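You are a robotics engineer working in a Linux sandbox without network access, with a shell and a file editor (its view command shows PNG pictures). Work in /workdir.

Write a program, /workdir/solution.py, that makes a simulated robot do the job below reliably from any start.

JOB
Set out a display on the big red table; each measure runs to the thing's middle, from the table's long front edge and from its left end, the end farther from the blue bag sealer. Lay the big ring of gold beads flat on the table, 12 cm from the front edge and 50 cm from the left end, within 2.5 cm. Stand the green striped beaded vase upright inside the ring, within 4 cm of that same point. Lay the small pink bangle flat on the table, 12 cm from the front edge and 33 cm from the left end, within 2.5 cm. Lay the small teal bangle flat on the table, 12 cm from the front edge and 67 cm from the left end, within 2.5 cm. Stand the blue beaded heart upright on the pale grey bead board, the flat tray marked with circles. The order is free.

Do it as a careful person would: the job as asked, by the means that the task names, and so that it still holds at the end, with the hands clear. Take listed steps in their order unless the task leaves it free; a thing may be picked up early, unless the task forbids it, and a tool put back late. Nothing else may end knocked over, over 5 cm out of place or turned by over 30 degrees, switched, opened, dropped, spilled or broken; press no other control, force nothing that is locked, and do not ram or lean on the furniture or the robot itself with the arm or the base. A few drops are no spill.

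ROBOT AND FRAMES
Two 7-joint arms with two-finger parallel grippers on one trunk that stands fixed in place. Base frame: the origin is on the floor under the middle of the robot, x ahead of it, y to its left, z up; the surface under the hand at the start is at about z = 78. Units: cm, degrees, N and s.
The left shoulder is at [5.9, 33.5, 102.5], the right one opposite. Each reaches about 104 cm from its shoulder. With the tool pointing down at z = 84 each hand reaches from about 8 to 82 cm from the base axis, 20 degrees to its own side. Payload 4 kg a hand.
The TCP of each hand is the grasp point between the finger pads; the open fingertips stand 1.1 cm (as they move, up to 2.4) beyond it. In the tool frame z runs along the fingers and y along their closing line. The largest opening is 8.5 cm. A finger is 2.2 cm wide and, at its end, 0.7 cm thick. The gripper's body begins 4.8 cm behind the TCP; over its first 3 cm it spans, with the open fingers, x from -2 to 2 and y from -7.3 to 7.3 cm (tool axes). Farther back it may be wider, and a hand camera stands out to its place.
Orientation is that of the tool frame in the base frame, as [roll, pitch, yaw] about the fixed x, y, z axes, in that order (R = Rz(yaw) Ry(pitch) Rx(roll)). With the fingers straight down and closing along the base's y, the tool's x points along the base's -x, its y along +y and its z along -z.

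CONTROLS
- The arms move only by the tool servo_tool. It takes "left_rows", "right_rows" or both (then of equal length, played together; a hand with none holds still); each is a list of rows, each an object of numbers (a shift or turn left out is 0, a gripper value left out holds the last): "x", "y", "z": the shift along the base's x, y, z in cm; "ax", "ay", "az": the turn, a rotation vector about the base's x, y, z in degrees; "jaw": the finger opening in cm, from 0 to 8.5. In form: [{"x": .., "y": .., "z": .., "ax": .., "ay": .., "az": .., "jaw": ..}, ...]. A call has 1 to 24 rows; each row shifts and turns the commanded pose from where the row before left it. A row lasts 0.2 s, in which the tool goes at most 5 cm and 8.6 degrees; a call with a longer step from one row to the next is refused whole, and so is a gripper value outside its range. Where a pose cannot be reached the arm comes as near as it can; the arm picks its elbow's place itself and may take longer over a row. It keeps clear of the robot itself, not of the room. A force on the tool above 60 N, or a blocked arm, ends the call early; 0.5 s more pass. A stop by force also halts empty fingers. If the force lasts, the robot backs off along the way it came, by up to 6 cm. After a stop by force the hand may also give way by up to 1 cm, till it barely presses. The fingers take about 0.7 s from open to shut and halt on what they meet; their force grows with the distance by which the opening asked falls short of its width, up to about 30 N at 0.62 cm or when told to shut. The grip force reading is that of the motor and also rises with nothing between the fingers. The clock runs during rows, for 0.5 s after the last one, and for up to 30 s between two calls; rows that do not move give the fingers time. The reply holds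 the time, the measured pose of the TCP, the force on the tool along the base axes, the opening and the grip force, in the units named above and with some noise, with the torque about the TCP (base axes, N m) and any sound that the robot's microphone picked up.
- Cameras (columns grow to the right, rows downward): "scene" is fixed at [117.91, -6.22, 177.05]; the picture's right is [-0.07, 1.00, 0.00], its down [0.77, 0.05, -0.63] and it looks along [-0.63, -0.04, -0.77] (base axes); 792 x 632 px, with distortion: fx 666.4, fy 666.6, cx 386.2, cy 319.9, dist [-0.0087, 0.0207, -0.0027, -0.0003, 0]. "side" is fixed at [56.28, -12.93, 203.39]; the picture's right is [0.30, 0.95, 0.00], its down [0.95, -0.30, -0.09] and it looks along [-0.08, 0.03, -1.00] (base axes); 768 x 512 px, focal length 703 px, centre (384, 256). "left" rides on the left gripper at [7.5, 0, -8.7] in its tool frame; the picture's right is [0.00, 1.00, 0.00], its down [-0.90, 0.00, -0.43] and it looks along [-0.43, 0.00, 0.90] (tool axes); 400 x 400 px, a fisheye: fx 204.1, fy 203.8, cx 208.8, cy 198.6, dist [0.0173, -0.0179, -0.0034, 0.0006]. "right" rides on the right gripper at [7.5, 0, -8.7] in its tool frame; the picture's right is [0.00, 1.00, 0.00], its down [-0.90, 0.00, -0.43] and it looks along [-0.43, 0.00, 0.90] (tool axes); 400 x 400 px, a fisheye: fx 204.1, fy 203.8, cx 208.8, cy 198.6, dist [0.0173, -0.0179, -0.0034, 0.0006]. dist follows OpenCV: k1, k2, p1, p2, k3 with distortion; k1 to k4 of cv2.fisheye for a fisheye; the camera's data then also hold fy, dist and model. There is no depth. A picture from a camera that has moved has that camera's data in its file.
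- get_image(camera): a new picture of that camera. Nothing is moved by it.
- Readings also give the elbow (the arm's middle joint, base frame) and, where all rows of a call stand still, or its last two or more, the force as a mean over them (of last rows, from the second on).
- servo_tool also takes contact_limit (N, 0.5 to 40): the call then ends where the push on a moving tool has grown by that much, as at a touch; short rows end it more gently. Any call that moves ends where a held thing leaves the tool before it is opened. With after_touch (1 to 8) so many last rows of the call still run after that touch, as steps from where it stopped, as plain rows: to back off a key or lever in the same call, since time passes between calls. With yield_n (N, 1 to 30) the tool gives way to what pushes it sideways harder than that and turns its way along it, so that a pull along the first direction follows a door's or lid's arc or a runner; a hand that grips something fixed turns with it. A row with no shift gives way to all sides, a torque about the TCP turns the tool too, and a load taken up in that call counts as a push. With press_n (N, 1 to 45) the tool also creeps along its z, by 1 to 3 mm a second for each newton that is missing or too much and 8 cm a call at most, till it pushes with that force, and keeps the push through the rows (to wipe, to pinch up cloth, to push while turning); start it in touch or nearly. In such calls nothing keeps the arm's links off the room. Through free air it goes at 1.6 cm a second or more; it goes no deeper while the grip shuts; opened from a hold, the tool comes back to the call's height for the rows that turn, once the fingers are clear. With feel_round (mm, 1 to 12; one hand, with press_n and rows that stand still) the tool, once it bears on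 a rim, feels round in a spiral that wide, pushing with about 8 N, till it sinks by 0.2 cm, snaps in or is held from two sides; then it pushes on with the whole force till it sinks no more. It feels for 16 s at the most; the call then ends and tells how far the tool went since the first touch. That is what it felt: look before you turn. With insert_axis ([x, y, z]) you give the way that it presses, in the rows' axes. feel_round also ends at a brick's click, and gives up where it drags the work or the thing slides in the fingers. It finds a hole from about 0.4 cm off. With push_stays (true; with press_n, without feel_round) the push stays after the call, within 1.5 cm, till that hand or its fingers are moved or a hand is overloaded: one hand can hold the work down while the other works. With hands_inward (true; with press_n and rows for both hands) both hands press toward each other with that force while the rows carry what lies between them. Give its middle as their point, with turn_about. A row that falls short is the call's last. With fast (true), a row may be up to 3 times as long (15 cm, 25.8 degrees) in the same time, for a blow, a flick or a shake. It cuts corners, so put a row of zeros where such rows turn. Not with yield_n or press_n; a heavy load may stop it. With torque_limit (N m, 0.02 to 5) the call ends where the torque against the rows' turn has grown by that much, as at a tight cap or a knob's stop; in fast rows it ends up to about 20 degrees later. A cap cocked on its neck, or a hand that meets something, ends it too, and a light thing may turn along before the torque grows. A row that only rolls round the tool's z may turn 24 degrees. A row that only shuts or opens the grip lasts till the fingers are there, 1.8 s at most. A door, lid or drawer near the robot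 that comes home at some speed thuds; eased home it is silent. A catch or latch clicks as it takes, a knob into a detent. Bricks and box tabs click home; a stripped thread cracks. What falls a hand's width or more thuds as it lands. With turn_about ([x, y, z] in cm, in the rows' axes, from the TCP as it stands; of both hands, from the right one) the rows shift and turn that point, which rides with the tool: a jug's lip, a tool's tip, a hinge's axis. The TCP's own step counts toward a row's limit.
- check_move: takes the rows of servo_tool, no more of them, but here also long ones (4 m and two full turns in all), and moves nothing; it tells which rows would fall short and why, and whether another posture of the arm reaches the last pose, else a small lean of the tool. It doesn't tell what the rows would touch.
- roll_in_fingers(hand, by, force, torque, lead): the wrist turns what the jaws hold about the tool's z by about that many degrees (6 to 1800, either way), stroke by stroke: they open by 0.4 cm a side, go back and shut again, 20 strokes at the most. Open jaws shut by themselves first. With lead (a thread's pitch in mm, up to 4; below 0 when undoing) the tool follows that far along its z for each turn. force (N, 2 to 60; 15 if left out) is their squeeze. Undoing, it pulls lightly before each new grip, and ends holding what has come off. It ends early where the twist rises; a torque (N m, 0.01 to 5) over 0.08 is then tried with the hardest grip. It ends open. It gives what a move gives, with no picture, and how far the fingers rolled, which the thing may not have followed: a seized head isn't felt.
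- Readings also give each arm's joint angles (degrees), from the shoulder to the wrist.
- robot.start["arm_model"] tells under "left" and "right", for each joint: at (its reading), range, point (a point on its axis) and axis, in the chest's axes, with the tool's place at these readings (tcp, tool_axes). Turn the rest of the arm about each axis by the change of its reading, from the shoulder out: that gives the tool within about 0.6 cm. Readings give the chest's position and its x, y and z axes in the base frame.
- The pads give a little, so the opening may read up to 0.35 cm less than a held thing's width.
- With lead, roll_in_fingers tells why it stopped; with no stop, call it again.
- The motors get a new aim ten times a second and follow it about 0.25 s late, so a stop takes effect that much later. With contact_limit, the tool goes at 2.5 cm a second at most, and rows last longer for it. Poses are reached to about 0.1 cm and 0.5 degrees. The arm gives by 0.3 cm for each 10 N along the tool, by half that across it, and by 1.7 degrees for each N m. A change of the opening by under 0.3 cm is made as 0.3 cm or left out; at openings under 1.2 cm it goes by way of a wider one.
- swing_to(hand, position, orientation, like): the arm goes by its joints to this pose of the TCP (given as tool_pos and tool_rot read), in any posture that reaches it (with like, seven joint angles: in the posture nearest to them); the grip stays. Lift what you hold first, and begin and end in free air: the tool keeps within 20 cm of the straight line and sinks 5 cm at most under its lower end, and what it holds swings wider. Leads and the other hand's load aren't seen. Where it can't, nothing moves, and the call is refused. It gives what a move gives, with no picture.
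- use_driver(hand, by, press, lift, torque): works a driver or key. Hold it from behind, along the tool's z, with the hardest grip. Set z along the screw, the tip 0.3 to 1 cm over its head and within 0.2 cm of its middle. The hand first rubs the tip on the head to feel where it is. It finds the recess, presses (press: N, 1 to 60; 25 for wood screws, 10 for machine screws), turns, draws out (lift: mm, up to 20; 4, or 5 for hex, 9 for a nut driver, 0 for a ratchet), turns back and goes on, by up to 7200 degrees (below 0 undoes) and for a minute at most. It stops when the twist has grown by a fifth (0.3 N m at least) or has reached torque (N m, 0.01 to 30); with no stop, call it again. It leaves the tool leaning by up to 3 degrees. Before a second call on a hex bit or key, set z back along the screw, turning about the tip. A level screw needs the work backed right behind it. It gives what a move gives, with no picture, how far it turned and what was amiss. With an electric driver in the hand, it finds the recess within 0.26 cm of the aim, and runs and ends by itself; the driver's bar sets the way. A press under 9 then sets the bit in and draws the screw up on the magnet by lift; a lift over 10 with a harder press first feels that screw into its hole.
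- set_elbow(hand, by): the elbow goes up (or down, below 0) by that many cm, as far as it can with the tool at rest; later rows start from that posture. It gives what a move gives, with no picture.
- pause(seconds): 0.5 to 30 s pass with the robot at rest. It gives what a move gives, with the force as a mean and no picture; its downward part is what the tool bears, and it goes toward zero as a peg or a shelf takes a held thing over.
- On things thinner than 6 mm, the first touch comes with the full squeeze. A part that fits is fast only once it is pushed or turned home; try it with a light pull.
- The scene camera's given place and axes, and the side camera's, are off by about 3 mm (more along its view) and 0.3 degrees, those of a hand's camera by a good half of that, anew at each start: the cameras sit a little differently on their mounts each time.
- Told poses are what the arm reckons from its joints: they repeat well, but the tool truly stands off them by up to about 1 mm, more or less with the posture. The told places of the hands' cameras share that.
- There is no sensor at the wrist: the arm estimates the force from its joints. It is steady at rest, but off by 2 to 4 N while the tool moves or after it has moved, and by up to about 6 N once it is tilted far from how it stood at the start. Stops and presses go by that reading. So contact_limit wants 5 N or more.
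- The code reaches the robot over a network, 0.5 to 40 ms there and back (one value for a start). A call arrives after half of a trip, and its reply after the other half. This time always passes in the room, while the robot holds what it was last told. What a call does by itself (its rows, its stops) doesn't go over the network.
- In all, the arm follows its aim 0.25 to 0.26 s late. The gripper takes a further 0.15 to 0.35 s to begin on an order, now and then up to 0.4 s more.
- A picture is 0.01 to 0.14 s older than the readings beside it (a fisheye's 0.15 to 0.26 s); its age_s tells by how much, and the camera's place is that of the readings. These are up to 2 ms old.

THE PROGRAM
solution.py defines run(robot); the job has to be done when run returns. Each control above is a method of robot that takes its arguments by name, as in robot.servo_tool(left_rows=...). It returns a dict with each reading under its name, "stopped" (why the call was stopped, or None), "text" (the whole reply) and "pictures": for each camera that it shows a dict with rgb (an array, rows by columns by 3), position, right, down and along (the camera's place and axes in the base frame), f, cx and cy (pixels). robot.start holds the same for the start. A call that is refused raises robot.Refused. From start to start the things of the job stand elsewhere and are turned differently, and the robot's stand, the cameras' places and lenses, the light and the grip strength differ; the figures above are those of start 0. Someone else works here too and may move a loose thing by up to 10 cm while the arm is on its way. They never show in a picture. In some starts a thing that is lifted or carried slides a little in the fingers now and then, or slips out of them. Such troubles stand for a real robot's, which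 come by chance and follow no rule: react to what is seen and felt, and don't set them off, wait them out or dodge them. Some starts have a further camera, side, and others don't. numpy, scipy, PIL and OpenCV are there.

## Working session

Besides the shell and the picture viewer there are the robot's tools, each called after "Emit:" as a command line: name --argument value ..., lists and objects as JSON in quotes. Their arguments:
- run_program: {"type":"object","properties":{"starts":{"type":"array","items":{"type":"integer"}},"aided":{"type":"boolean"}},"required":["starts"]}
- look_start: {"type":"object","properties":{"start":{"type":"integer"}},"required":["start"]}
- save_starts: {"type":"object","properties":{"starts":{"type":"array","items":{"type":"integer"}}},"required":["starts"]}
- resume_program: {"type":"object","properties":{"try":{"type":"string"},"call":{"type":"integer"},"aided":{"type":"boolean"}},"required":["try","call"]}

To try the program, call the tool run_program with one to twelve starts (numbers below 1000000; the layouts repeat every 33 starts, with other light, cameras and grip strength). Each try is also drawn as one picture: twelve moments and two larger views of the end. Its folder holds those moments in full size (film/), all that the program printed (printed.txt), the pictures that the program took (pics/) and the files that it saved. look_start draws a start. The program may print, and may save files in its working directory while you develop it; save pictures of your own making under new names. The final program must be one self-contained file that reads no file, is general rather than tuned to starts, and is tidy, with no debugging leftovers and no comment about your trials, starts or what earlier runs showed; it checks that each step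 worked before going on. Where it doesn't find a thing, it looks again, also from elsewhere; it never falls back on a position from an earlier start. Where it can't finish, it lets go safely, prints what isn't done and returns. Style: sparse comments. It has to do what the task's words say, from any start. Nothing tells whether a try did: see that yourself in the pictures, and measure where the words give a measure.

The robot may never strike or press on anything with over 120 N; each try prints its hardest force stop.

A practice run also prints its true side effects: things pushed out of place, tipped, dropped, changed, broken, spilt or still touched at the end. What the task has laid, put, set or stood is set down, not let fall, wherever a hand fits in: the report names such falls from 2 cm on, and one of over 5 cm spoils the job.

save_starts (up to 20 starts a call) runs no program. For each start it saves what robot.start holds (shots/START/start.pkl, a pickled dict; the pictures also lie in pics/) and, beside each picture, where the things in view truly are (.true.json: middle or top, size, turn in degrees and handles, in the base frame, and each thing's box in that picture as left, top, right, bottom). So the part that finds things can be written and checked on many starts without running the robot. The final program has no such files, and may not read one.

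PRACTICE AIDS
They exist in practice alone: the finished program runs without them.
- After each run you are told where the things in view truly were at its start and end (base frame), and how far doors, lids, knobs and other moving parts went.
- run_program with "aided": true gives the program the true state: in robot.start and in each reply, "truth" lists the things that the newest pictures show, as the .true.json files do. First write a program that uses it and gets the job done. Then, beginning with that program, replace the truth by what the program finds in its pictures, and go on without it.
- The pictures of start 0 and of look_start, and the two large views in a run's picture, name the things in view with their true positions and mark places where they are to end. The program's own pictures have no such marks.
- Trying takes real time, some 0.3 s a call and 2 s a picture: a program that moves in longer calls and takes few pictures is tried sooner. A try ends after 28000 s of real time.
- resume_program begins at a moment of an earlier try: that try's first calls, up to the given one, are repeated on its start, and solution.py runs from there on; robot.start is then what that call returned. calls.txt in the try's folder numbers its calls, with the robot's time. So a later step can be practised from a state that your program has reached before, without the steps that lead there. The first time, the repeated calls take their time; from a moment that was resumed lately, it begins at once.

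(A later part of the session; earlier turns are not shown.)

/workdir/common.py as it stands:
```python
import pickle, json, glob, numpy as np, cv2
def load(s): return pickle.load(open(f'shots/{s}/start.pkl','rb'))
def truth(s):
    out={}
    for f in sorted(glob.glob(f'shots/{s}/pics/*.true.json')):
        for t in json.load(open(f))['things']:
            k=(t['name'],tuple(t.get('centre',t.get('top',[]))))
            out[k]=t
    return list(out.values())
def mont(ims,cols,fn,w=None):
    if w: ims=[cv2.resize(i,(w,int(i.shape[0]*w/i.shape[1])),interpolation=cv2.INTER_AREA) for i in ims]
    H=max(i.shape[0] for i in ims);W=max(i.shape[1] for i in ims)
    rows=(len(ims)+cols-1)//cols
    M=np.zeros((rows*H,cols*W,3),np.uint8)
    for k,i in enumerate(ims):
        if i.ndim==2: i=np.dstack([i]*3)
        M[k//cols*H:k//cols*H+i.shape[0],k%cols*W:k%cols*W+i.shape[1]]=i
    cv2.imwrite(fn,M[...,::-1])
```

View /workdir/v/sd.png

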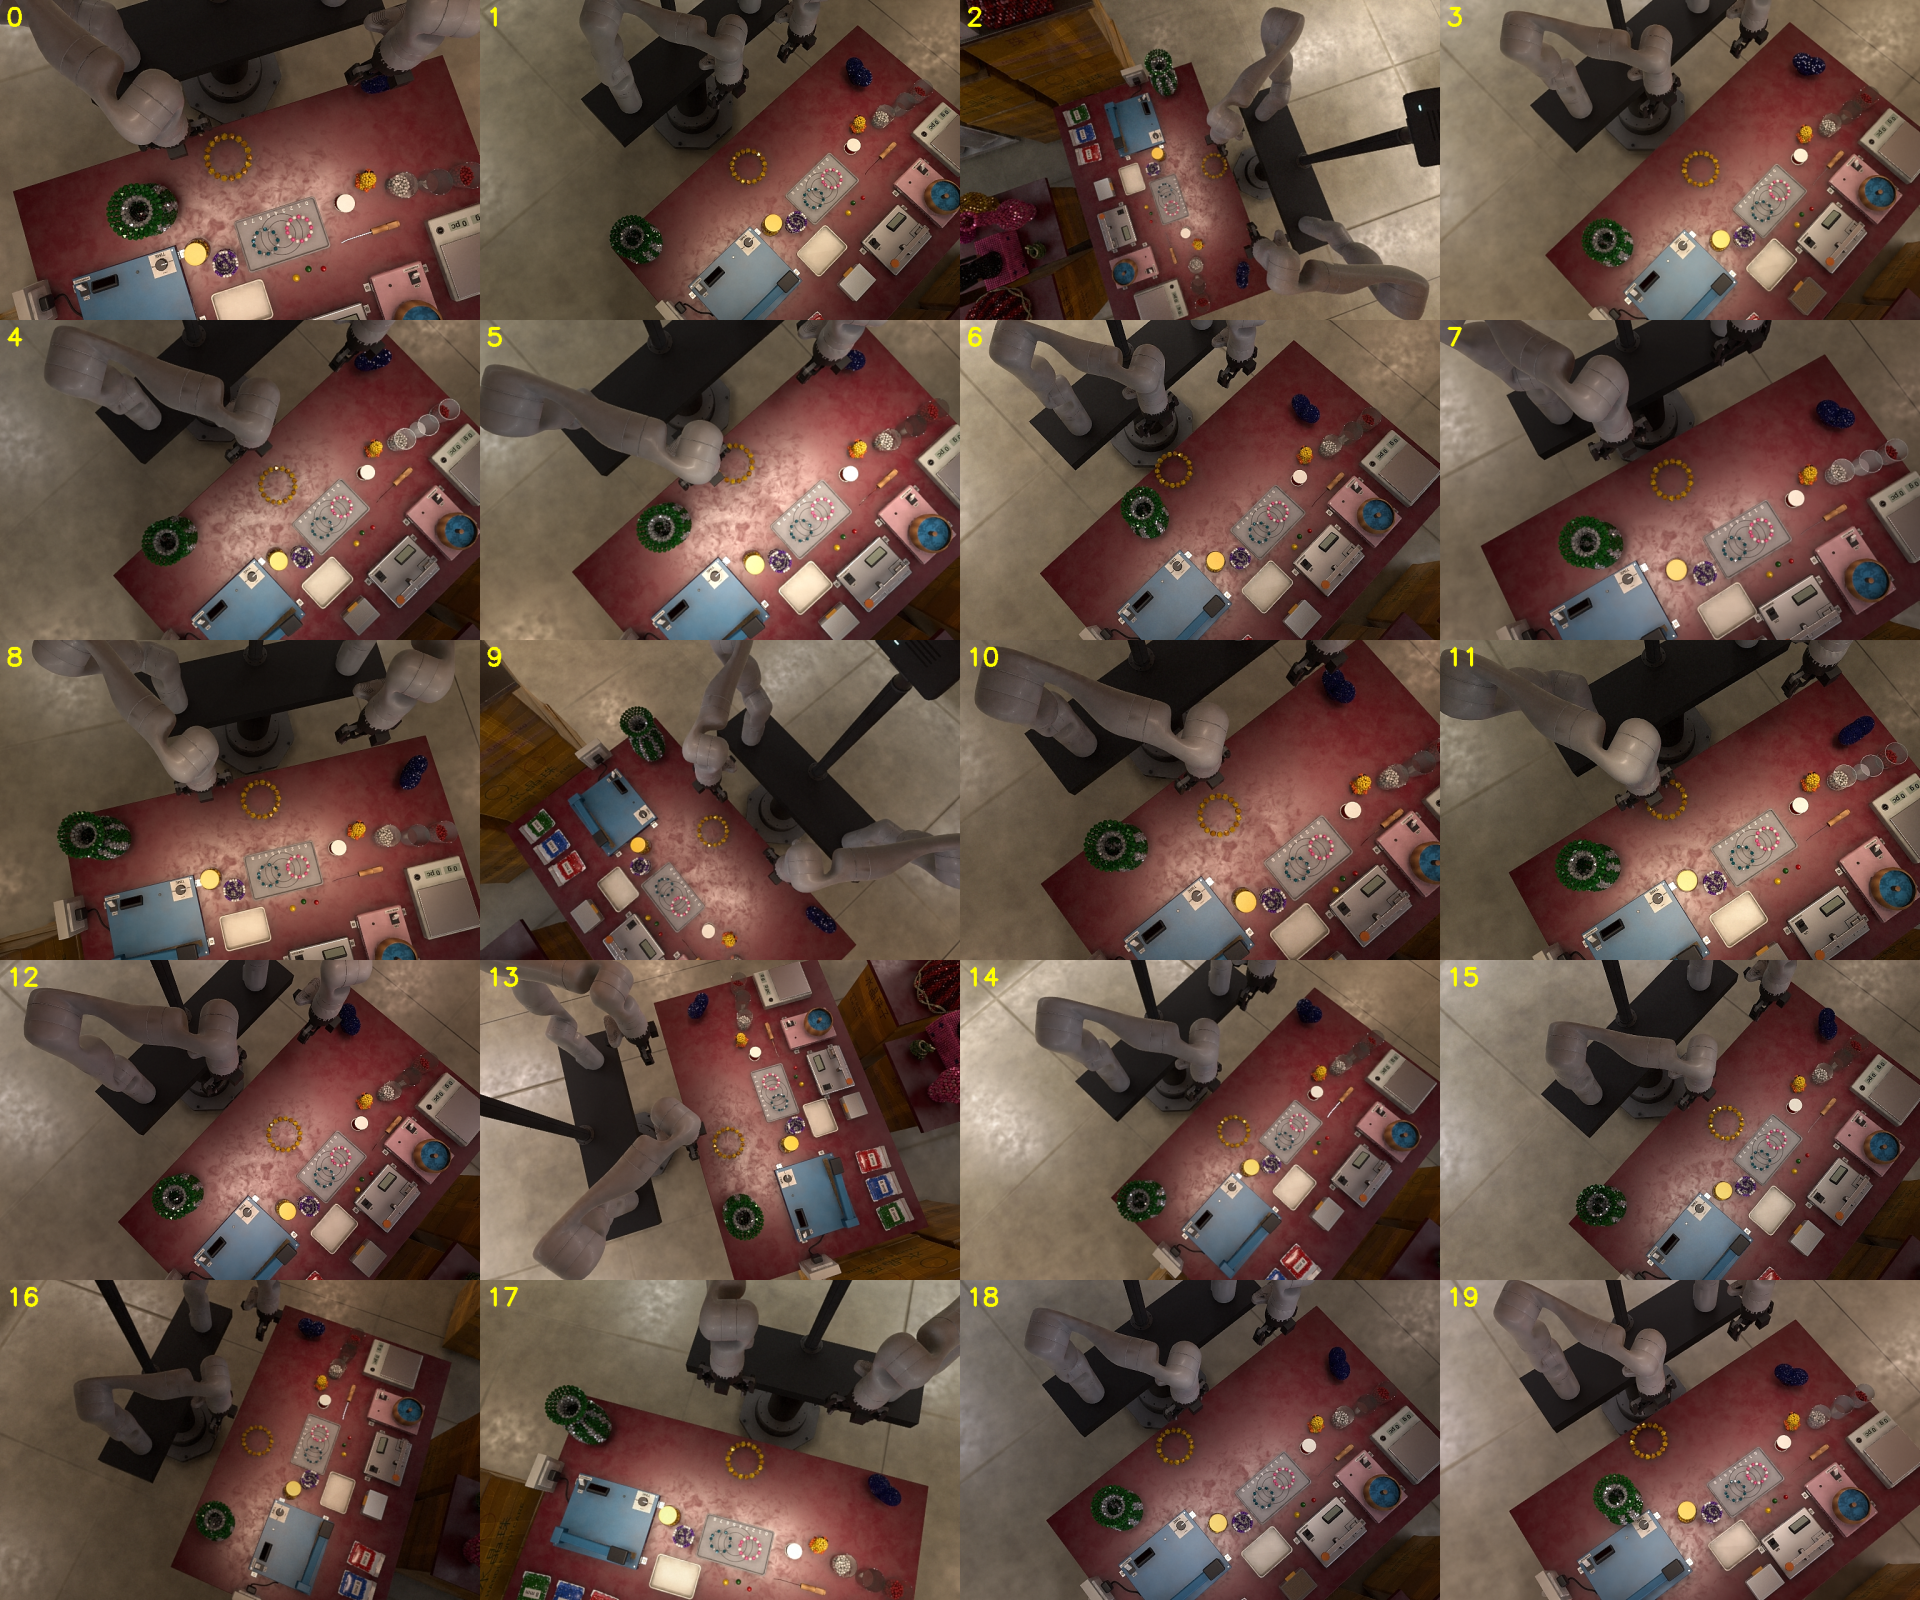

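View /workdir/v/obj.png

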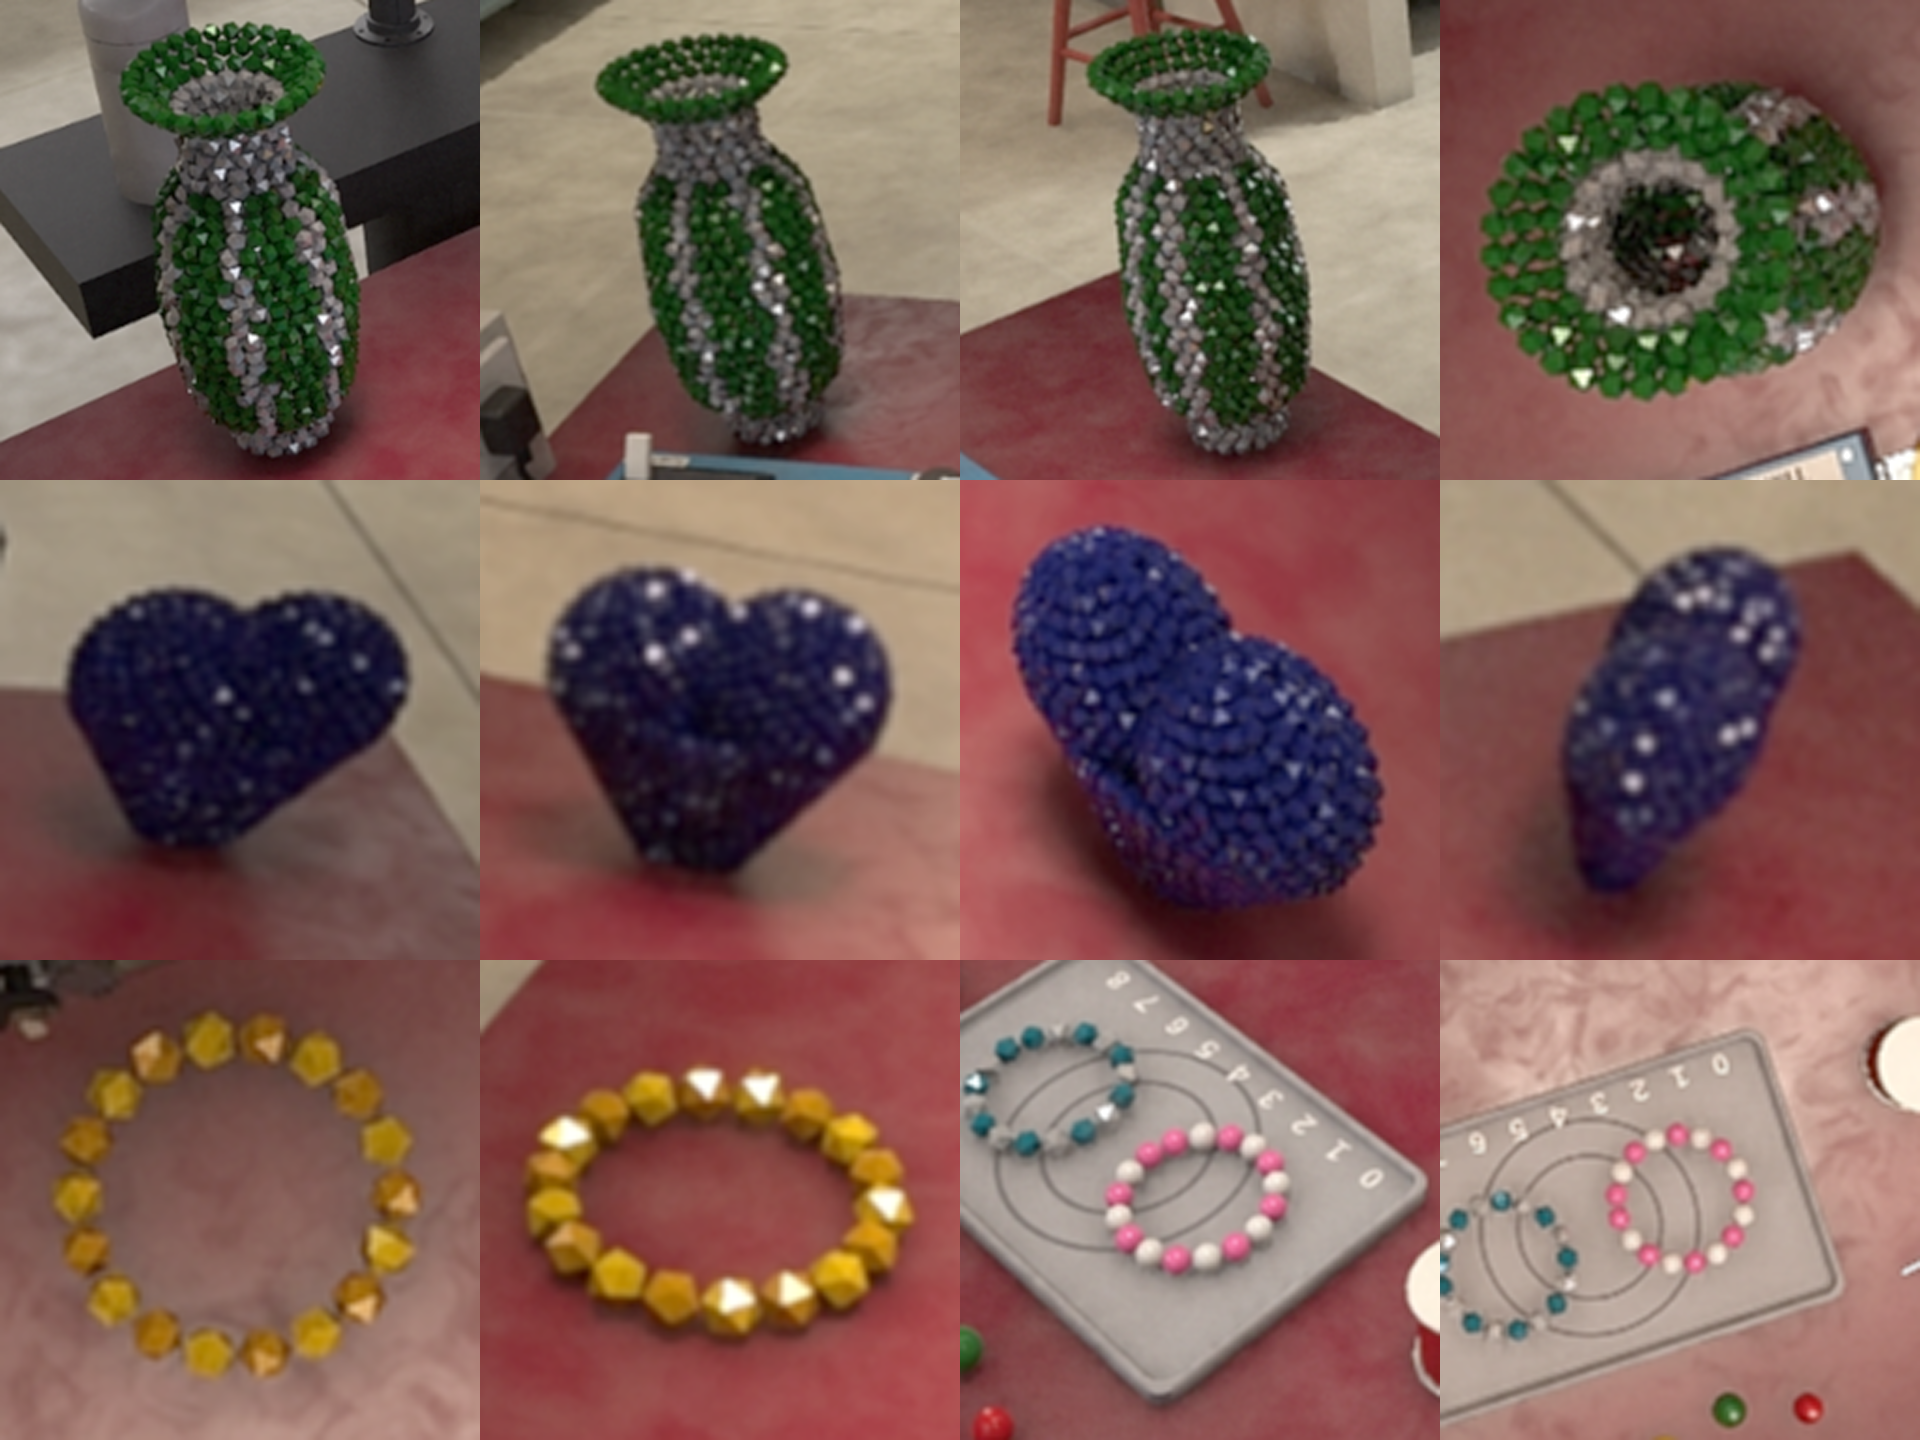

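```bash
cd /workdir; cat >> common.py <<'E'
def project(pic,P):
    P=np.asarray(P,float); d=P-np.asarray(pic['position'])
    x=d@np.asarray(pic['right']); y=d@np.asarray(pic['down']); z=d@np.asarray(pic['along'])
    k=pic.get('dist'); f=pic['f']; fy=pic.get('fy',f)
    if pic.get('model')=='fisheye':
        r=np.hypot(x,y)+1e-9; t=np.arctan2(r,z); td=t*(1+k[0]*t**2+k[1]*t**4+k[2]*t**6+k[3]*t**8)
        u,v=x/r*td,y/r*td
    else:
        u,v=x/z,y/z
        if k is not None:
            r2=u*u+v*v; s=1+k[0]*r2+k[1]*r2*r2+k[4]*r2**3
            u,v=u*s+2*k[2]*u*v+k[3]*(r2+2*u*u), v*s+k[2]*(r2+2*v*v)+2*k[3]*u*v
    return np.stack([f*u+pic['cx'],fy*v+pic['cy']],-1)
def sample(pic,P,img=None):
    uv=project(pic,P).astype(np.float32)
    return cv2.remap(pic['rgb'] if img is None else img,uv[...,0],uv[...,1],cv2.INTER_CUBIC)
def getp(s,name): return [t for t in truth(s) if t['name']==name]
E
cat > solution.py <<'E'
import time, pickle, numpy as np
def show(tag, r):
    print('---', tag, [k for k in r.keys()], {c: p['rgb'].shape for c, p in r.get('pictures', {}).items()})
    print(r['text'])
def run(robot):
    print([a for a in dir(robot) if not a.startswith('_')])
    t = time.time()
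    r = robot.servo_tool(left_rows=[{'z': 4}] * 3, right_rows=[{'z': 4}] * 3); show('servo', r); print(time.time() - t)
    print(r.get('truth'))
    r = robot.check_move(left_rows=[{'x': 45, 'y': -25, 'z': -45}]); print(r)
    r = robot.check_move(left_rows=[{'x': 5, 'y': -5, 'z': -5}]); print(r)
    r = robot.get_image(camera='left'); show('img', r); print(time.time() - t)
    r = robot.pause(seconds=0.5); show('pause', r)
    r = robot.swing_to(hand='left', position=[45, 30, 120], orientation=[180, 0, 180]); show('swing', r)
    r = robot.set_elbow(hand='left', by=-5); show('elbow', r)
    for j in (0, 3, 6, 8.5):
        r = robot.servo_tool(left_rows=[{'jaw': j}]); show('jaw', r)
    r = robot.servo_tool(left_rows=[{'z': -1}] * 3, contact_limit=6); show('contact', r)
E
python3 - <<'E'
import sys; sys.path.insert(0,'/workdir')
from common import *
ims=[]
for s in (21,27,13,31):
    pic=load(s)['pictures']['scene']; c=np.array(getp(s,'striped beaded vase')[0]['centre'])
    d=c-pic['position']; n=np.array([-d[1],d[0],0]); n/=np.linalg.norm(n)
    U,Z=np.meshgrid(np.arange(-9,9,0.04),np.arange(113,75,-0.04))
    P=np.array([c[0],c[1],0])+U[...,None]*n+Z[...,None]*np.array([0,0,1])
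    im=sample(pic,P); im=(255*(im/255.)**0.7).astype(np.uint8)
    for z in range(78,112,2): cv2.line(im,(0,int((113-z)/.04)),(450,int((113-z)/.04)),(255,255,0),1); cv2.putText(im,str(z),(0,int((113-z)/.04)),0,.5,(0,0,255),1)
    for u in range(-8,9,2): cv2.line(im,(int((u+9)/.04),0),(int((u+9)/.04),950),(0,255,255),1)
    print(s,np.degrees(np.arctan2(-d[2],np.hypot(d[0],d[1]))))
    ims.append(im)
mont(ims,4,'/workdir/v/vase.png')
E
```

```text
21 27.85280344829592
27 31.25423677719442
13 26.51723271552409
31 36.566898458994864
```

Emit:
run_program --starts '[0]' --aided true

```text
start 0: the program ran to its end; ended at 13 s after 12 calls; force stops 0; side effects: none; picture: runs/003_start0/film.png
truly, at the start (base frame, cm): bead ring middle [44.6, -12.8, 79.0], turned -168.0 degrees; threading table front edge top [47.5, -9.0, 78.0], turned -90.0 degrees; striped beaded vase middle [52.4, -35.6, 93.4], turned -55.0 degrees; bead bangle middle [69.8, 0.0, 79.1], turned -90.0 degrees; bead bangle middle [70.3, -10.0, 79.1], turned -90.0 degrees; beaded heart middle [37.9, 33.9, 83.4], turned -90.0 degrees; bead board top [69.8, -5.0, 78.5], turned -90.0 degrees; jar lid middle [66.8, -28.5, 87.4], turned -90.0 degrees; beaded duck middle [62.7, 21.5, 81.7], turned -110.0 degrees; screw-top jar middle [66.8, -28.5, 82.9], turned -90.0 degrees; bag sealer time dial middle [67.1, -38.5, 83.2], turned to 0.0 degrees (shut 0.0, open 180.0); bead cup middle [66.8, 30.0, 81.8], turned -90.0 degrees; beaded pen pot middle [71.8, -22.0, 82.3], turned -90.0 degrees; thread spool middle [66.8, 14.0, 80.2], turned -90.0 degrees
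truly, at the end (base frame, cm): bead ring middle [44.6, -12.8, 79.0], turned -168.0 degrees; threading table front edge top [47.5, -9.0, 78.0], turned -90.0 degrees; striped beaded vase middle [52.4, -35.6, 93.4], turned -55.0 degrees; bead bangle middle [69.8, 0.0, 79.1], turned -90.0 degrees; bead bangle middle [70.3, -10.0, 79.1], turned -90.0 degrees; beaded heart middle [37.9, 33.9, 83.4], turned -90.0 degrees; bead board top [69.8, -5.0, 78.5], turned -90.0 degrees; beaded duck middle [62.7, 21.5, 81.7], turned -110.0 degrees; bead cup middle [66.8, 30.0, 81.8], turned -90.0 degrees; bead cup middle [68.8, 39.0, 81.8], turned -90.0 degrees
truly, parts that move: bag sealer time dial turns from 0 (shut) to 180 (open) degrees: 0 at the start, 0 to 0 on the way, 0 at the end
k', 'left_tool_pos', 'left_tool_rot', 'left_contact_force', 'left_mean force', 'left_ft_torque', 'left_opening', 'left_gripper_force', 'left_joint angles', 'left_elbow', 'right_tool_pos', 'right_tool_rot', 'right_contact_force', 'right_mean force', 'right_ft_torque', 'right_opening', 'right_gripper_force', 'right_joint angles', 'right_elbow', "left joints allow a turn about the tool's z of", 'chest position', 'chest axes', 'truth', 'pictures'] {}
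clock: 11.7
left_tool_pos: [45.0, 30.0, 119.97]
left_tool_rot: [180.0, -0.1, 179.9]
left_contact_force: [1.0, 0.4, 0.4]
left_mean force: [0.98, 0.42, 0.47]
left_ft_torque: [0.13, 0.02, -0.14]
left_opening: 8.47
left_gripper_force: 0.0
left_joint angles: [-38.6, 34.5, -95.2, 63.4, 38.3, 114.6, 140.5]
left_elbow: [23.49, 48.49, 137.5]
right_tool_pos: [40.64, -21.41, 124.21]
right_tool_rot: [180.0, 0.0, -180.0]
right_contact_force: [1.2, 0.1, 0.4]
right_mean force: [1.26, 0.13, 0.43]
right_ft_torque: [-0.16, 0.17, -0.13]
right_opening: 8.52
right_gripper_force: 0.0
right_joint angles: [-22.3, 18.9, -67.1, 57.9, 18.9, 113.4, 144.1]
right_elbow: [17.67, -38.82, 142.49]
left joints allow a turn about the tool's z of: [40.0, -350.0]
chest position: [0.0, -0.0, 102.48]
chest axes: [[1.0, 0.0, 0.0], [0.0, 1.0, 0.0], [0.0, 0.0, 1.0]]
--- contact ['stopped', 'text', 'clock', 'left_tool_pos', 'left_tool_rot', 'left_contact_force', 'left_ft_torque', 'left_opening', 'left_gripper_force', 'left_joint angles', 'left_elbow', 'right_tool_pos', 'right_tool_rot', 'right_contact_force', 'right_ft_torque', 'right_opening', 'right_gripper_force', 'right_joint angles', 'right_elbow', "left joints allow a turn about the tool's z of", 'chest position', 'chest axes', 'truth', 'pictures'] {}
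clock: 13.5
left_tool_pos: [44.98, 30.0, 116.96]
left_tool_rot: [180.0, -0.1, -180.0]
left_contact_force: [1.4, -0.2, 0.8]
left_ft_torque: [0.08, 0.18, -0.05]
left_opening: 8.47
left_gripper_force: 0.2
left_joint angles: [-41.8, 34.0, -93.2, 70.0, 36.0, 108.3, 140.8]
left_elbow: [22.3, 49.21, 137.7]
right_tool_pos: [40.64, -21.41, 124.21]
right_tool_rot: [180.0, 0.0, -180.0]
right_contact_force: [1.3, 0.0, 0.6]
right_ft_torque: [-0.18, 0.22, -0.1]
right_opening: 8.52
right_gripper_force: 0.0
right_joint angles: [-22.3, 18.9, -67.1, 57.9, 18.9, 113.4, 144.1]
right_elbow: [17.67, -38.82, 142.49]
left joints allow a turn about the tool's z of: [40.0, -350.0]
chest position: [0.0, -0.0, 102.48]
chest axes: [[1.0, 0.0, 0.0], [0.0, 1.0, 0.0], [0.0, 0.0, 1.0]]
```

View /workdir/v/vase.png

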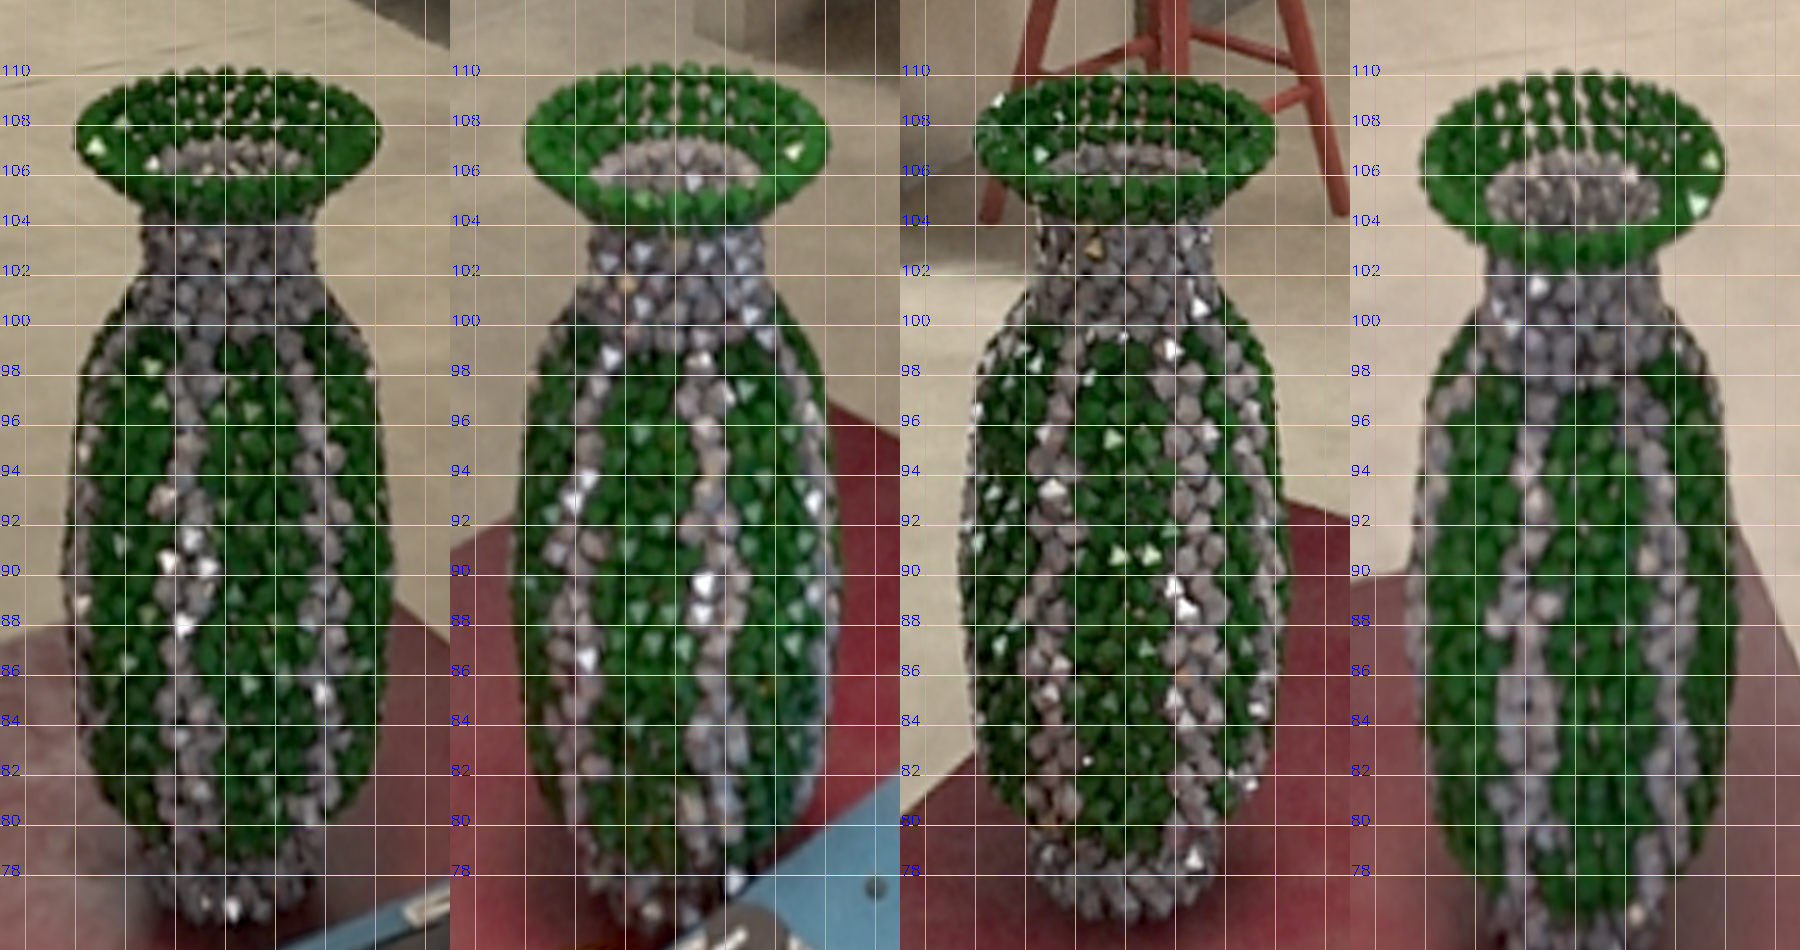

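```bash
cd /workdir; ls -R runs/003_start0 | head -40; cat runs/003_start0/calls.txt; cut -c1-900 runs/003_start0/printed.txt | grep -v -E '^(right_|chest)' | head -120
```

```text
runs/003_start0:
calls.txt
film
film.png
pics
printed.txt
solution.py

runs/003_start0/film:
00_0s.png
01_0s.png
02_6s.png
03_6s.png
04_6s.png
05_6s.png
06_12s.png
07_12s.png
08_12s.png
09_12s.png
10_13s.png
11_13s.png

runs/003_start0/pics:
000_left.json
000_left.png
000_right.json
000_right.png
000_scene.json
000_scene.png
000_side.json
000_side.png
004_left.json
004_left.png
1 1.2 s servo_tool
2 1.2 s check_move
3 1.2 s check_move
4 1.3 s get_image
5 2.3 s pause
6 4.2 s swing_to
7 6.2 s set_elbow
8 8.1 s servo_tool
9 9.2 s servo_tool
10 10.4 s servo_tool
11 11.7 s servo_tool
12 13.5 s servo_tool
['Refused', 'start']
--- servo ['stopped', 'text', 'clock', 'left_tool_pos', 'left_tool_rot', 'left_contact_force', 'left_ft_torque', 'left_opening', 'left_gripper_force', 'left_joint angles', 'left_elbow', 'right_tool_pos', 'right_tool_rot', 'right_contact_force', 'right_ft_torque', 'right_opening', 'right_gripper_force', 'right_joint angles', 'right_elbow', "left joints allow a turn about the tool's z of", "right joints allow a turn about the tool's z of", 'chest position', 'chest axes', 'truth', 'pictures'] {}
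clock: 1.2
left_tool_pos: [40.8, 21.22, 126.78]
left_tool_rot: [-180.0, 0.1, -179.9]
left_contact_force: [0.9, 0.9, -0.8]
left_ft_torque: [0.09, 0.34, -0.21]
left_opening: 8.52
left_gripper_force: 0.0
left_joint angles: [-7.6, 15.4, -42.5, 50.7, 11.7, 117.2, 151.4]
left_elbow: [16.63, 35.09, 143.21]
left joints allow a turn about the tool's z of: [20.0, -340.0]
right joints allow a turn about the tool's z of: [330.0, -40.0]
1.7442889213562012
[{'name': 'bead ring', 'centre': [44.6, -12.8, 79.0], 'size': [14.0, 13.8, 2.0], 'yaw': -168.0, 'tilt': 0, 'foot_top_z': [78.0, 80.0]}, {'name': 'threading table front edge', 'top': [47.5, -9.0, 78.0], 'size': [112.0, 22.0], 'yaw': -90.0}, {'name': 'striped beaded vase', 'centre': [52.4, -35.6, 93.4], 'size': [13.6, 13.6, 30.7], 'yaw': -55.0, 'tilt': 0, 'foot_top_z': [78.0, 108.7]}, {'name': 'bead bangle', 'centre': [69.8, 0.0, 79.1], 'size': [7.9, 8.0, 1.2], 'yaw': -90.0, 'tilt': 0, 'foot_top_z': [78.5, 79.7]}, {'name': 'bead bangle', 'centre': [70.3, -10.0, 79.1], 'size': [7.9, 8.0, 1.2], 'yaw': -90.0, 'tilt': 0, 'foot_top_z': [78.5, 79.7]}, {'name': 'beaded heart', 'centre': [37.9, 33.9, 83.4], 'size': [11.8, 5.4, 10.9], 'yaw': -90.0, 'tilt': 0, 'foot_top_z': [78.0, 88.9]}, {'name': 'bead board', 'top': [69.8, -5.0, 78.5], 'size': [20.0, 12.0], 'yaw': -90.0}]
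{'stopped': None, 'text': 'left hand would fall short: row 1 (row 1: joint 4 at its end (1 is at the shoulder); short by 25.9 cm and 0.0 degrees; no clear posture reaches the last pose from here)', 'left hand would fall short': 'row 1 (row 1: joint 4 at its end (1 is at the shoulder); short by 25.9 cm and 0.0 degrees; no clear posture reaches the last pose from here)', 'truth': [{'name': 'bead ring', 'centre': [44.6, -12.8, 79.0], 'size': [14.0, 13.8, 2.0], 'yaw': -168.0, 'tilt': 0, 'foot_top_z': [78.0, 80.0]}, {'name': 'threading table front edge', 'top': [47.5, -9.0, 78.0], 'size': [112.0, 22.0], 'yaw': -90.0}, {'name': 'striped beaded vase', 'centre': [52.4, -35.6, 93.4], 'size': [13.6, 13.6, 30.7], 'yaw': -55.0, 'tilt': 0, 'foot_top_z': [78.0, 108.7]}, {'name': 'bead bangle', 'centre': [69.8, 0.0, 79.1], 'size': [7.9, 8.0, 1.2], 'yaw': -90.0, 'tilt': 0, 'foot_top_z': [78.5, 79.7]}, {
{'stopped': None, 'text': 'every row is in reach', 'every row is in reach': '', 'truth': [{'name': 'bead ring', 'centre': [44.6, -12.8, 79.0], 'size': [14.0, 13.8, 2.0], 'yaw': -168.0, 'tilt': 0, 'foot_top_z': [78.0, 80.0]}, {'name': 'threading table front edge', 'top': [47.5, -9.0, 78.0], 'size': [112.0, 22.0], 'yaw': -90.0}, {'name': 'striped beaded vase', 'centre': [52.4, -35.6, 93.4], 'size': [13.6, 13.6, 30.7], 'yaw': -55.0, 'tilt': 0, 'foot_top_z': [78.0, 108.7]}, {'name': 'bead bangle', 'centre': [69.8, 0.0, 79.1], 'size': [7.9, 8.0, 1.2], 'yaw': -90.0, 'tilt': 0, 'foot_top_z': [78.5, 79.7]}, {'name': 'bead bangle', 'centre': [70.3, -10.0, 79.1], 'size': [7.9, 8.0, 1.2], 'yaw': -90.0, 'tilt': 0, 'foot_top_z': [78.5, 79.7]}, {'name': 'beaded heart', 'centre': [37.9, 33.9, 83.4], 'size': [11.8, 5.4, 10.9], 'yaw': -90.0, 'tilt': 0, 'foot_top_z': [78.0, 88.9]}, {'name': 'bead board',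 
--- img ['stopped', 'text', 'taken', 'truth', 'pictures'] {'left': (400, 400, 3)}
taken
3.7086944580078125
--- pause ['stopped', 'text', 'clock', 'left_tool_pos', 'left_tool_rot', 'left_contact_force', 'left_mean force', 'left_ft_torque', 'left_opening', 'left_gripper_force', 'left_joint angles', 'left_elbow', 'right_tool_pos', 'right_tool_rot', 'right_contact_force', 'right_mean force', 'right_ft_torque', 'right_opening', 'right_gripper_force', 'right_joint angles', 'right_elbow', 'chest position', 'chest axes', 'truth', 'pictures'] {}
clock: 2.3
left_tool_pos: [40.77, 21.2, 126.74]
left_tool_rot: [180.0, -0.1, -180.0]
left_contact_force: [1.0, 1.0, 0.1]
left_mean force: [0.82, 1.02, 0.05]
left_ft_torque: [0.03, 0.31, -0.2]
left_opening: 8.52
left_gripper_force: 0.0
left_joint angles: [-7.4, 15.5, -42.5, 50.6, 11.7, 117.4, 151.3]
left_elbow: [16.59, 35.09, 143.1]
--- swing ['stopped', 'text', 'clock', 'left_tool_pos', 'left_tool_rot', 'left_contact_force', 'left_ft_torque', 'left_opening', 'left_gripper_force', 'left_joint angles', 'left_elbow', 'right_tool_pos', 'right_tool_rot', 'right_contact_force', 'right_ft_torque', 'right_opening', 'right_gripper_force', 'right_joint angles', 'right_elbow', 'chest position', 'chest axes', 'truth', 'pictures'] {}
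clock: 4.2
left_tool_pos: [44.98, 30.03, 119.94]
left_tool_rot: [179.9, 0.1, 179.9]
left_contact_force: [-0.3, -0.8, -0.5]
left_ft_torque: [0.18, -0.06, 0.03]
left_opening: 8.52
left_gripper_force: 0.1
left_joint angles: [-33.0, 19.3, -59.4, 63.8, 17.3, 105.4, 160.0]
left_elbow: [16.79, 40.99, 142.39]
--- elbow ['stopped', 'text', 'clock', 'left_tool_pos', 'left_tool_rot', 'left_contact_force', 'left_ft_torque', 'left_opening', 'left_gripper_force', 'left_joint angles', 'left_elbow', 'right_tool_pos', 'right_tool_rot', 'right_contact_force', 'right_ft_torque', 'right_opening', 'right_gripper_force', 'right_joint angles', 'right_elbow', 'chest position', 'chest axes', 'truth', 'pictures'] {}
clock: 6.2
left_tool_pos: [45.0, 30.01, 119.97]
left_tool_rot: [-180.0, 0.0, 180.0]
left_contact_force: [0.9, 0.5, 0.2]
left_ft_torque: [0.11, 0.0, -0.14]
left_opening: 8.52
left_gripper_force: 0.1
left_joint angles: [-38.6, 34.6, -95.3, 63.4, 38.4, 114.6, 140.4]
left_elbow: [23.49, 48.49, 137.5]
--- jaw ['stopped', 'text', 'clock', 'left_tool_pos', 'left_tool_rot', 'left_contact_force', 'left_mean force', 'left_ft_torque', 'left_opening', 'left_gripper_force', 'left_joint angles', 'left_elbow', 'right_tool_pos', 'right_tool_rot', 'right_contact_force', 'right_mean force', 'right_ft_torque', 'right_opening', 'right_gripper_force', 'right_joint angles', 'right_elbow', "left joints allow a turn about the tool's z of", 'chest position', 'chest axes', 'truth', 'pictures'] {}
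clock: 8.1
left_tool_pos: [45.0, 30.0, 119.97]
left_tool_rot: [180.0, -0.1, 179.9]
left_contact_force: [0.9, 0.5, 0.5]
left_mean force: [0.96, 0.45, 0.44]
left_ft_torque: [0.11, 0.0, -0.14]
left_opening: 0.0
left_gripper_force: 21.8
left_joint angles: [-38.6, 34.5, -95.2, 63.4, 38.3, 114.6, 140.5]
left_elbow: [23.49, 48.49, 137.5]
left joints allow a turn about the tool's z of: [40.0, -350.0]
--- jaw ['stopped', 'text', 'clock', 'left_tool_pos', 'left_tool_rot', 'left_contact_force', 'left_mean force', 'left_ft_torque', 'left_opening', 'left_gripper_force', 'left_joint angles', 'left_elbow', 'right_tool_pos', 'right_tool_rot', 'right_contact_force', 'right_mean force', 'right_ft_torque', 'right_opening', 'right_gripper_force', 'right_joint angles', 'right_elbow', "left joints allow a turn about the tool's z of", 'chest position', 'chest axes', 'truth', 'pictures'] {}
clock: 9.2
left_tool_pos: [45.0, 30.0, 119.97]
left_tool_rot: [180.0, -0.1, 179.9]
left_contact_force: [0.9, 0.6, 0.4]
left_mean force: [0.97, 0.46, 0.45]
left_ft_torque: [0.1, 0.01, -0.14]
left_opening: 3.0
left_gripper_force: 0.0
left_joint angles: [-38.6, 34.5, -95.2, 63.4, 38.3, 114.6, 140.5]
left_elbow: [23.49, 48.49, 137.5]
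left joints allow a turn about the tool's z of: [40.0, -350.0]
--- jaw ['stopped', 'text', 'clock', 'left_tool_pos', 'left_tool_rot', 'left_contact_force', 'left_mean force', 'left_ft_torque', 'left_opening', 'left_gripper_force', 'left_joint angles', 'left_elbow', 'right_tool_pos', 'right_tool_rot', 'right_contact_force', 'right_mean force', 'right_ft_torque', 'right_opening', 'right_gripper_force', 'right_joint angles', 'right_elbow', "left joints allow a turn about the tool's z of", 'chest position', 'chest axes', 'truth', 'pictures'] {}
clock: 10.4
left_tool_pos: [45.0, 30.0, 119.97]
left_tool_rot: [180.0, -0.1, 179.9]
left_contact_force: [1.1, 0.7, 0.4]
left_mean force: [0.94, 0.44, 0.48]
left_ft_torque: [0.08, 0.02, -0.14]
left_opening: 6.0
left_gripper_force: 0.1
left_joint angles: [-38.6, 34.5, -95.2, 63.4, 38.3, 114.6, 140.5]
left_elbow: [23.49, 48.49, 137.5]
left joints allow a turn about the tool's z of: [40.0, -350.0]
--- jaw ['stopped', 'text', 'clock', 'left_tool_pos', 'left_tool_rot', 'left_contact_force', 'left_mean force', 'left_ft_torque', 'left_opening', 'left_gripper_force', 'left_joint angles', 'left_elbow', 'right_tool_pos', 'right_tool_rot', 'right_contact_force', 'right_mean force', 'right_ft_torque', 'right_opening', 'right_gripper_force', 'right_joint angles', 'right_elbow', "left joints allow a turn about the tool's z of", 'chest position', 'chest axes', 'truth', 'pictures'] {}
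clock: 11.7
left_tool_pos: [45.0, 30.0, 119.97]
left_tool_rot: [180.0, -0.1, 179.9]
left_contact_force: [1.0, 0.4, 0.4]
left_mean force: [0.98, 0.42, 0.47]
left_ft_torque: [0.13, 0.02, -0.14]
left_opening: 8.47
left_gripper_force: 0.0
left_joint angles: [-38.6, 34.5, -95.2, 63.4, 38.3, 114.6, 140.5]
left_elbow: [23.49, 48.49, 137.5]
left joints allow a turn about the tool's z of: [40.0, -350.0]
--- contact ['stopped', 'text', 'clock', 'left_tool_pos', 'left_tool_rot', 'left_contact_force', 'left_ft_torque', 'left_opening', 'left_gripper_force', 'left_joint angles', 'left_elbow', 'right_tool_pos', 'right_tool_rot', 'right_contact_force', 'right_ft_torque', 'right_opening', 'right_gripper_force', 'right_joint angles', 'right_elbow', "left joints allow a turn about the tool's z of", 'chest position', 'chest axes', 'truth', 'pictures'] {}
clock: 13.5
left_tool_pos: [44.98, 30.0, 116.96]
left_tool_rot: [180.0, -0.1, -180.0]
left_contact_force: [1.4, -0.2, 0.8]
left_ft_torque: [0.08, 0.18, -0.05]
left_opening: 8.47
left_gripper_force: 0.2
left_joint angles: [-41.8, 34.0, -93.2, 70.0, 36.0, 108.3, 140.8]
left_elbow: [22.3, 49.21, 137.7]
left joints allow a turn about the tool's z of: [40.0, -350.0]
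```

```bash
cd /workdir; cat > kin.py <<'E'
import numpy as np
from scipy.spatial.transform import Rotation as Rot
def frame(h,t):
    h,t=np.radians([h,t]); z=np.array([np.sin(t)*np.cos(h),np.sin(t)*np.sin(h),-np.cos(t)]); x=np.array([np.cos(t)*np.cos(h),np.cos(t)*np.sin(h),np.sin(t)])
    return np.c_[x,np.cross(z,x),z]
class Kin:
    def __init__(s,start,hand):
        m=start['arm_model'][hand]; C=np.array(start['chest axes']).T; c=np.array(start['chest position'])
        s.at=np.array(m['at']); s.lim=np.array(m['range']); s.pt=np.array(m['point'])@C.T+c; s.ax=np.array(m['axis'])@C.T
        s.ax/=np.linalg.norm(s.ax,axis=1)[:,None]
        s.tcp=C@m['tcp']+c; s.R=C@np.array(m['tool_axes']).T
    def fk(s,q):
        R=np.eye(3); t=np.zeros(3); P=[];A=[]
        Rs=Rot.from_rotvec(s.ax*np.radians(q-s.at)[:,None]).as_matrix()
        for i in range(7):
            P.append(R@s.pt[i]+t); A.append(R@s.ax[i])
            t=R@(s.pt[i]-Rs[i]@s.pt[i])+t; R=R@Rs[i]
        return R@s.tcp+t,R@s.R,np.array(P),np.array(A)
    def ik(s,p,R,q,n=100):
        q=np.array(q,float)
        for _ in range(n):
            tp,tR,P,A=s.fk(q)
            e=np.r_[p-tp,30*Rot.from_matrix(R@tR.T).as_rotvec()]
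            if np.linalg.norm(e)<0.02: break
            J=np.r_[np.cross(A,tp-P).T,30*A.T]
            dq=np.degrees(J.T@np.linalg.solve(J@J.T+4*np.eye(6),e)); dq*=min(1,15/np.abs(dq).max())
            q=np.clip(q+dq,s.lim[:,0],s.lim[:,1])
        return q,np.linalg.norm(e)
E
python3 - <<'E'
import sys; sys.path.insert(0,'/workdir')
from common import *; from kin import *
np.set_printoptions(precision=1,suppress=True,linewidth=150)
d=load(0)
for h in ('left','right'):
    K=Kin(d,h)
    print(h,K.fk(np.zeros(7))[2], K.fk(np.zeros(7))[0], K.fk(np.zeros(7))[1])
K=Kin(d,'left'); print(K.fk(np.array([-41.8, 34.0, -93.2, 70.0, 36.0, 108.3, 140.8]))[0])
K=Kin(d,'right'); S=np.array([5.9,-33.5])
print(K.ik(np.array([45,-33,100]),frame(0,0),[0,10,0,90,0,80,0]))
rng=np.random.default_rng(0)
for v in [(42.8,-58.8),(52.4,-35.6),(50,-70.8),(43.6,-40.9),(62,-53),(50,-20),(47,6),(57,11)]:
    v=np.array(v); az=np.degrees(np.arctan2(*(v-S)[::-1]))
    for off in (45,60):
        R=frame(az+off,90); p=np.r_[v,103.3]
        W=p-31*R[:,2]; a=np.degrees(np.arctan2(W[1]-S[1],W[0]-S[0]))
        q,e=K.ik(p,R,[a,10,0,120,90,90,0]); q2,e2=K.ik(p,R,[a,10,0,120,-90,90,0])
        print(v,off,W,q,round(e,1),q2,round(e2,1))
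E
```

```text
left [[  6.   33.   89.6]
 [  6.   33.5 102.5]
 [  6.   34.2 123.5]
 [  6.   33.5 144.6]
 [  6.   32.9 165.4]
 [  6.   32.9 176. ]
 [  6.   32.9 192.7]] [  6.   32.9 206.9] [[-1. -0.  0.]
 [ 0. -1. -0.]
 [ 0. -0.  1.]]
right [[  6.  -33.   89.6]
 [  6.  -33.5 102.5]
 [  6.  -34.2 123.5]
 [  6.  -33.5 144.6]
 [  6.  -32.9 165.4]
 [  6.  -32.9 176. ]
 [  6.  -32.9 192.7]] [  6.  -32.9 206.9] [[-1. -0.  0.]
 [ 0. -1. -0.]
 [ 0. -0.  1.]]
[ 45.  30. 117.]
(array([-0.2, 13.9, -0. , 99.3,  0. , 66.8,  0.2]), np.float64(0.009271144589667697))
[ 42.8 -58.8] 45 [ 12.3 -64.5 103.3] [ 52.9 -77.2 102.9 132.5 -69.9  19.3 160. ] 0.0 [-78.3  40.7   0.5 130.8 -90.7  90.2 171.5] 0.0
[ 42.8 -58.8] 60 [ 14.8 -72.2 103.3] [-50.6 126.  145.8 116.7  88.6 117.   13.9] 1.8 [-78.5  44.   -1.5 115.7 -77.5  93.5 160. ] 0.0
[ 52.4 -35.6] 45 [ 29.5 -56.5 103.3] [ 87.5 -74.  106.  130.3 -73.7  23.5 162.8] 0.0 [-44.4  41.    0.9 128.7 -92.6  90.1 169.7] 0.0
[ 52.4 -35.6] 60 [ 35.7 -61.7 103.3] [-17.7 126.  145.9 114.4  91.  117.   16.5] 1.3 [-44.9  44.6  -1.1 113.4 -79.   93.6 158.3] 0.0
[ 50.  -70.8] 45 [ 19.1 -73.4 103.3] [ -51.7   48.3   30.   112.  -110.8  104.3  151.2] 0.0 [ -70.4   45.2    2.3  111.3 -102.7   86.3  156.7] 0.0
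[ 50.  -70.8] 60 [ 20.8 -81.3 103.3] [-47.4 120.2 141.3  95.5 109.2 117.   36.1] 0.0 [-72.5  50.7   0.7  94.6 -88.   92.  145.3] 0.0
[ 43.6 -40.9] 45 [ 17.9 -58.2 103.3] [ -40.8   43.8   33.1  139.5  -80.   112.2 -175. ] 1.5 [-74.8  41.1 -13.3 138.2 -81.1  81.6 175. ] 1.2
[ 43.6 -40.9] 60 [ 23.2 -64.3 103.3] [ -34.3   47.4   38.2  125.   -73.2  117.  -175. ] 5.6 [-63.7  42.   -3.4 124.1 -69.9  92.7 166.2] 0.0
[ 62 -53] 45 [ 34.1 -66.5 103.3] [ -33.    48.1   25.4  109.4 -110.6  100.3  150.4] 0.0 [ -48.4   46.     2.5  108.7 -103.5   85.6  155. ] 0.0
[ 62 -53] 60 [ 38.5 -73.3 103.3] [-25.5 118.9 140.2  92.7 111.7 117.   38.7] 0.0 [-50.6  51.7   0.9  91.8 -88.8  91.7 143.5] 0.0
[ 50 -20] 45 [ 35.5 -47.4 103.3] [105.7 -76.8 103.3 131.2 -70.9  19.8 160.5] 0.0 [-25.5  40.9   0.9 129.6 -91.9  90.2 170.4] 0.0
[ 50 -20] 60 [ 43.  -50.2 103.3] [  1.6 126.  145.9 115.3  90.1 117.   15.5] 1.5 [-25.8  44.4  -1.2 114.4 -78.5  93.5 159. ] 0.0
[47  6] 45 [ 46.4 -25.  103.3] [  34.9   48.9   34.9  114.6 -111.2  108.5  151.8] 0.0 [  12.8   44.5    2.3  113.8 -102.    87.   158.4] 0.0
[47  6] 60 [ 54.4 -24.1 103.3] [ 36.  121.3 142.2  98.3 106.9 117.   33.5] 0.0 [ 10.7  49.7   0.6  97.3 -87.3  92.3 147.1] 0.0
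[57 11] 45 [ 54.9 -19.9 103.3] [  13.9   50.8   -1.8   94.3 -105.    78.2  147. ] 0.0 [  16.8   50.7    3.    94.4 -106.9   81.2  146.1] 0.0
[57 11] 60 [ 62.9 -19.4 103.3] [  8.8  58.5  -8.9  75.2 -86.1  83.  133.3] 0.0 [ 14.3  57.9   1.7  75.5 -92.6  89.3 133.3] 0.0
```

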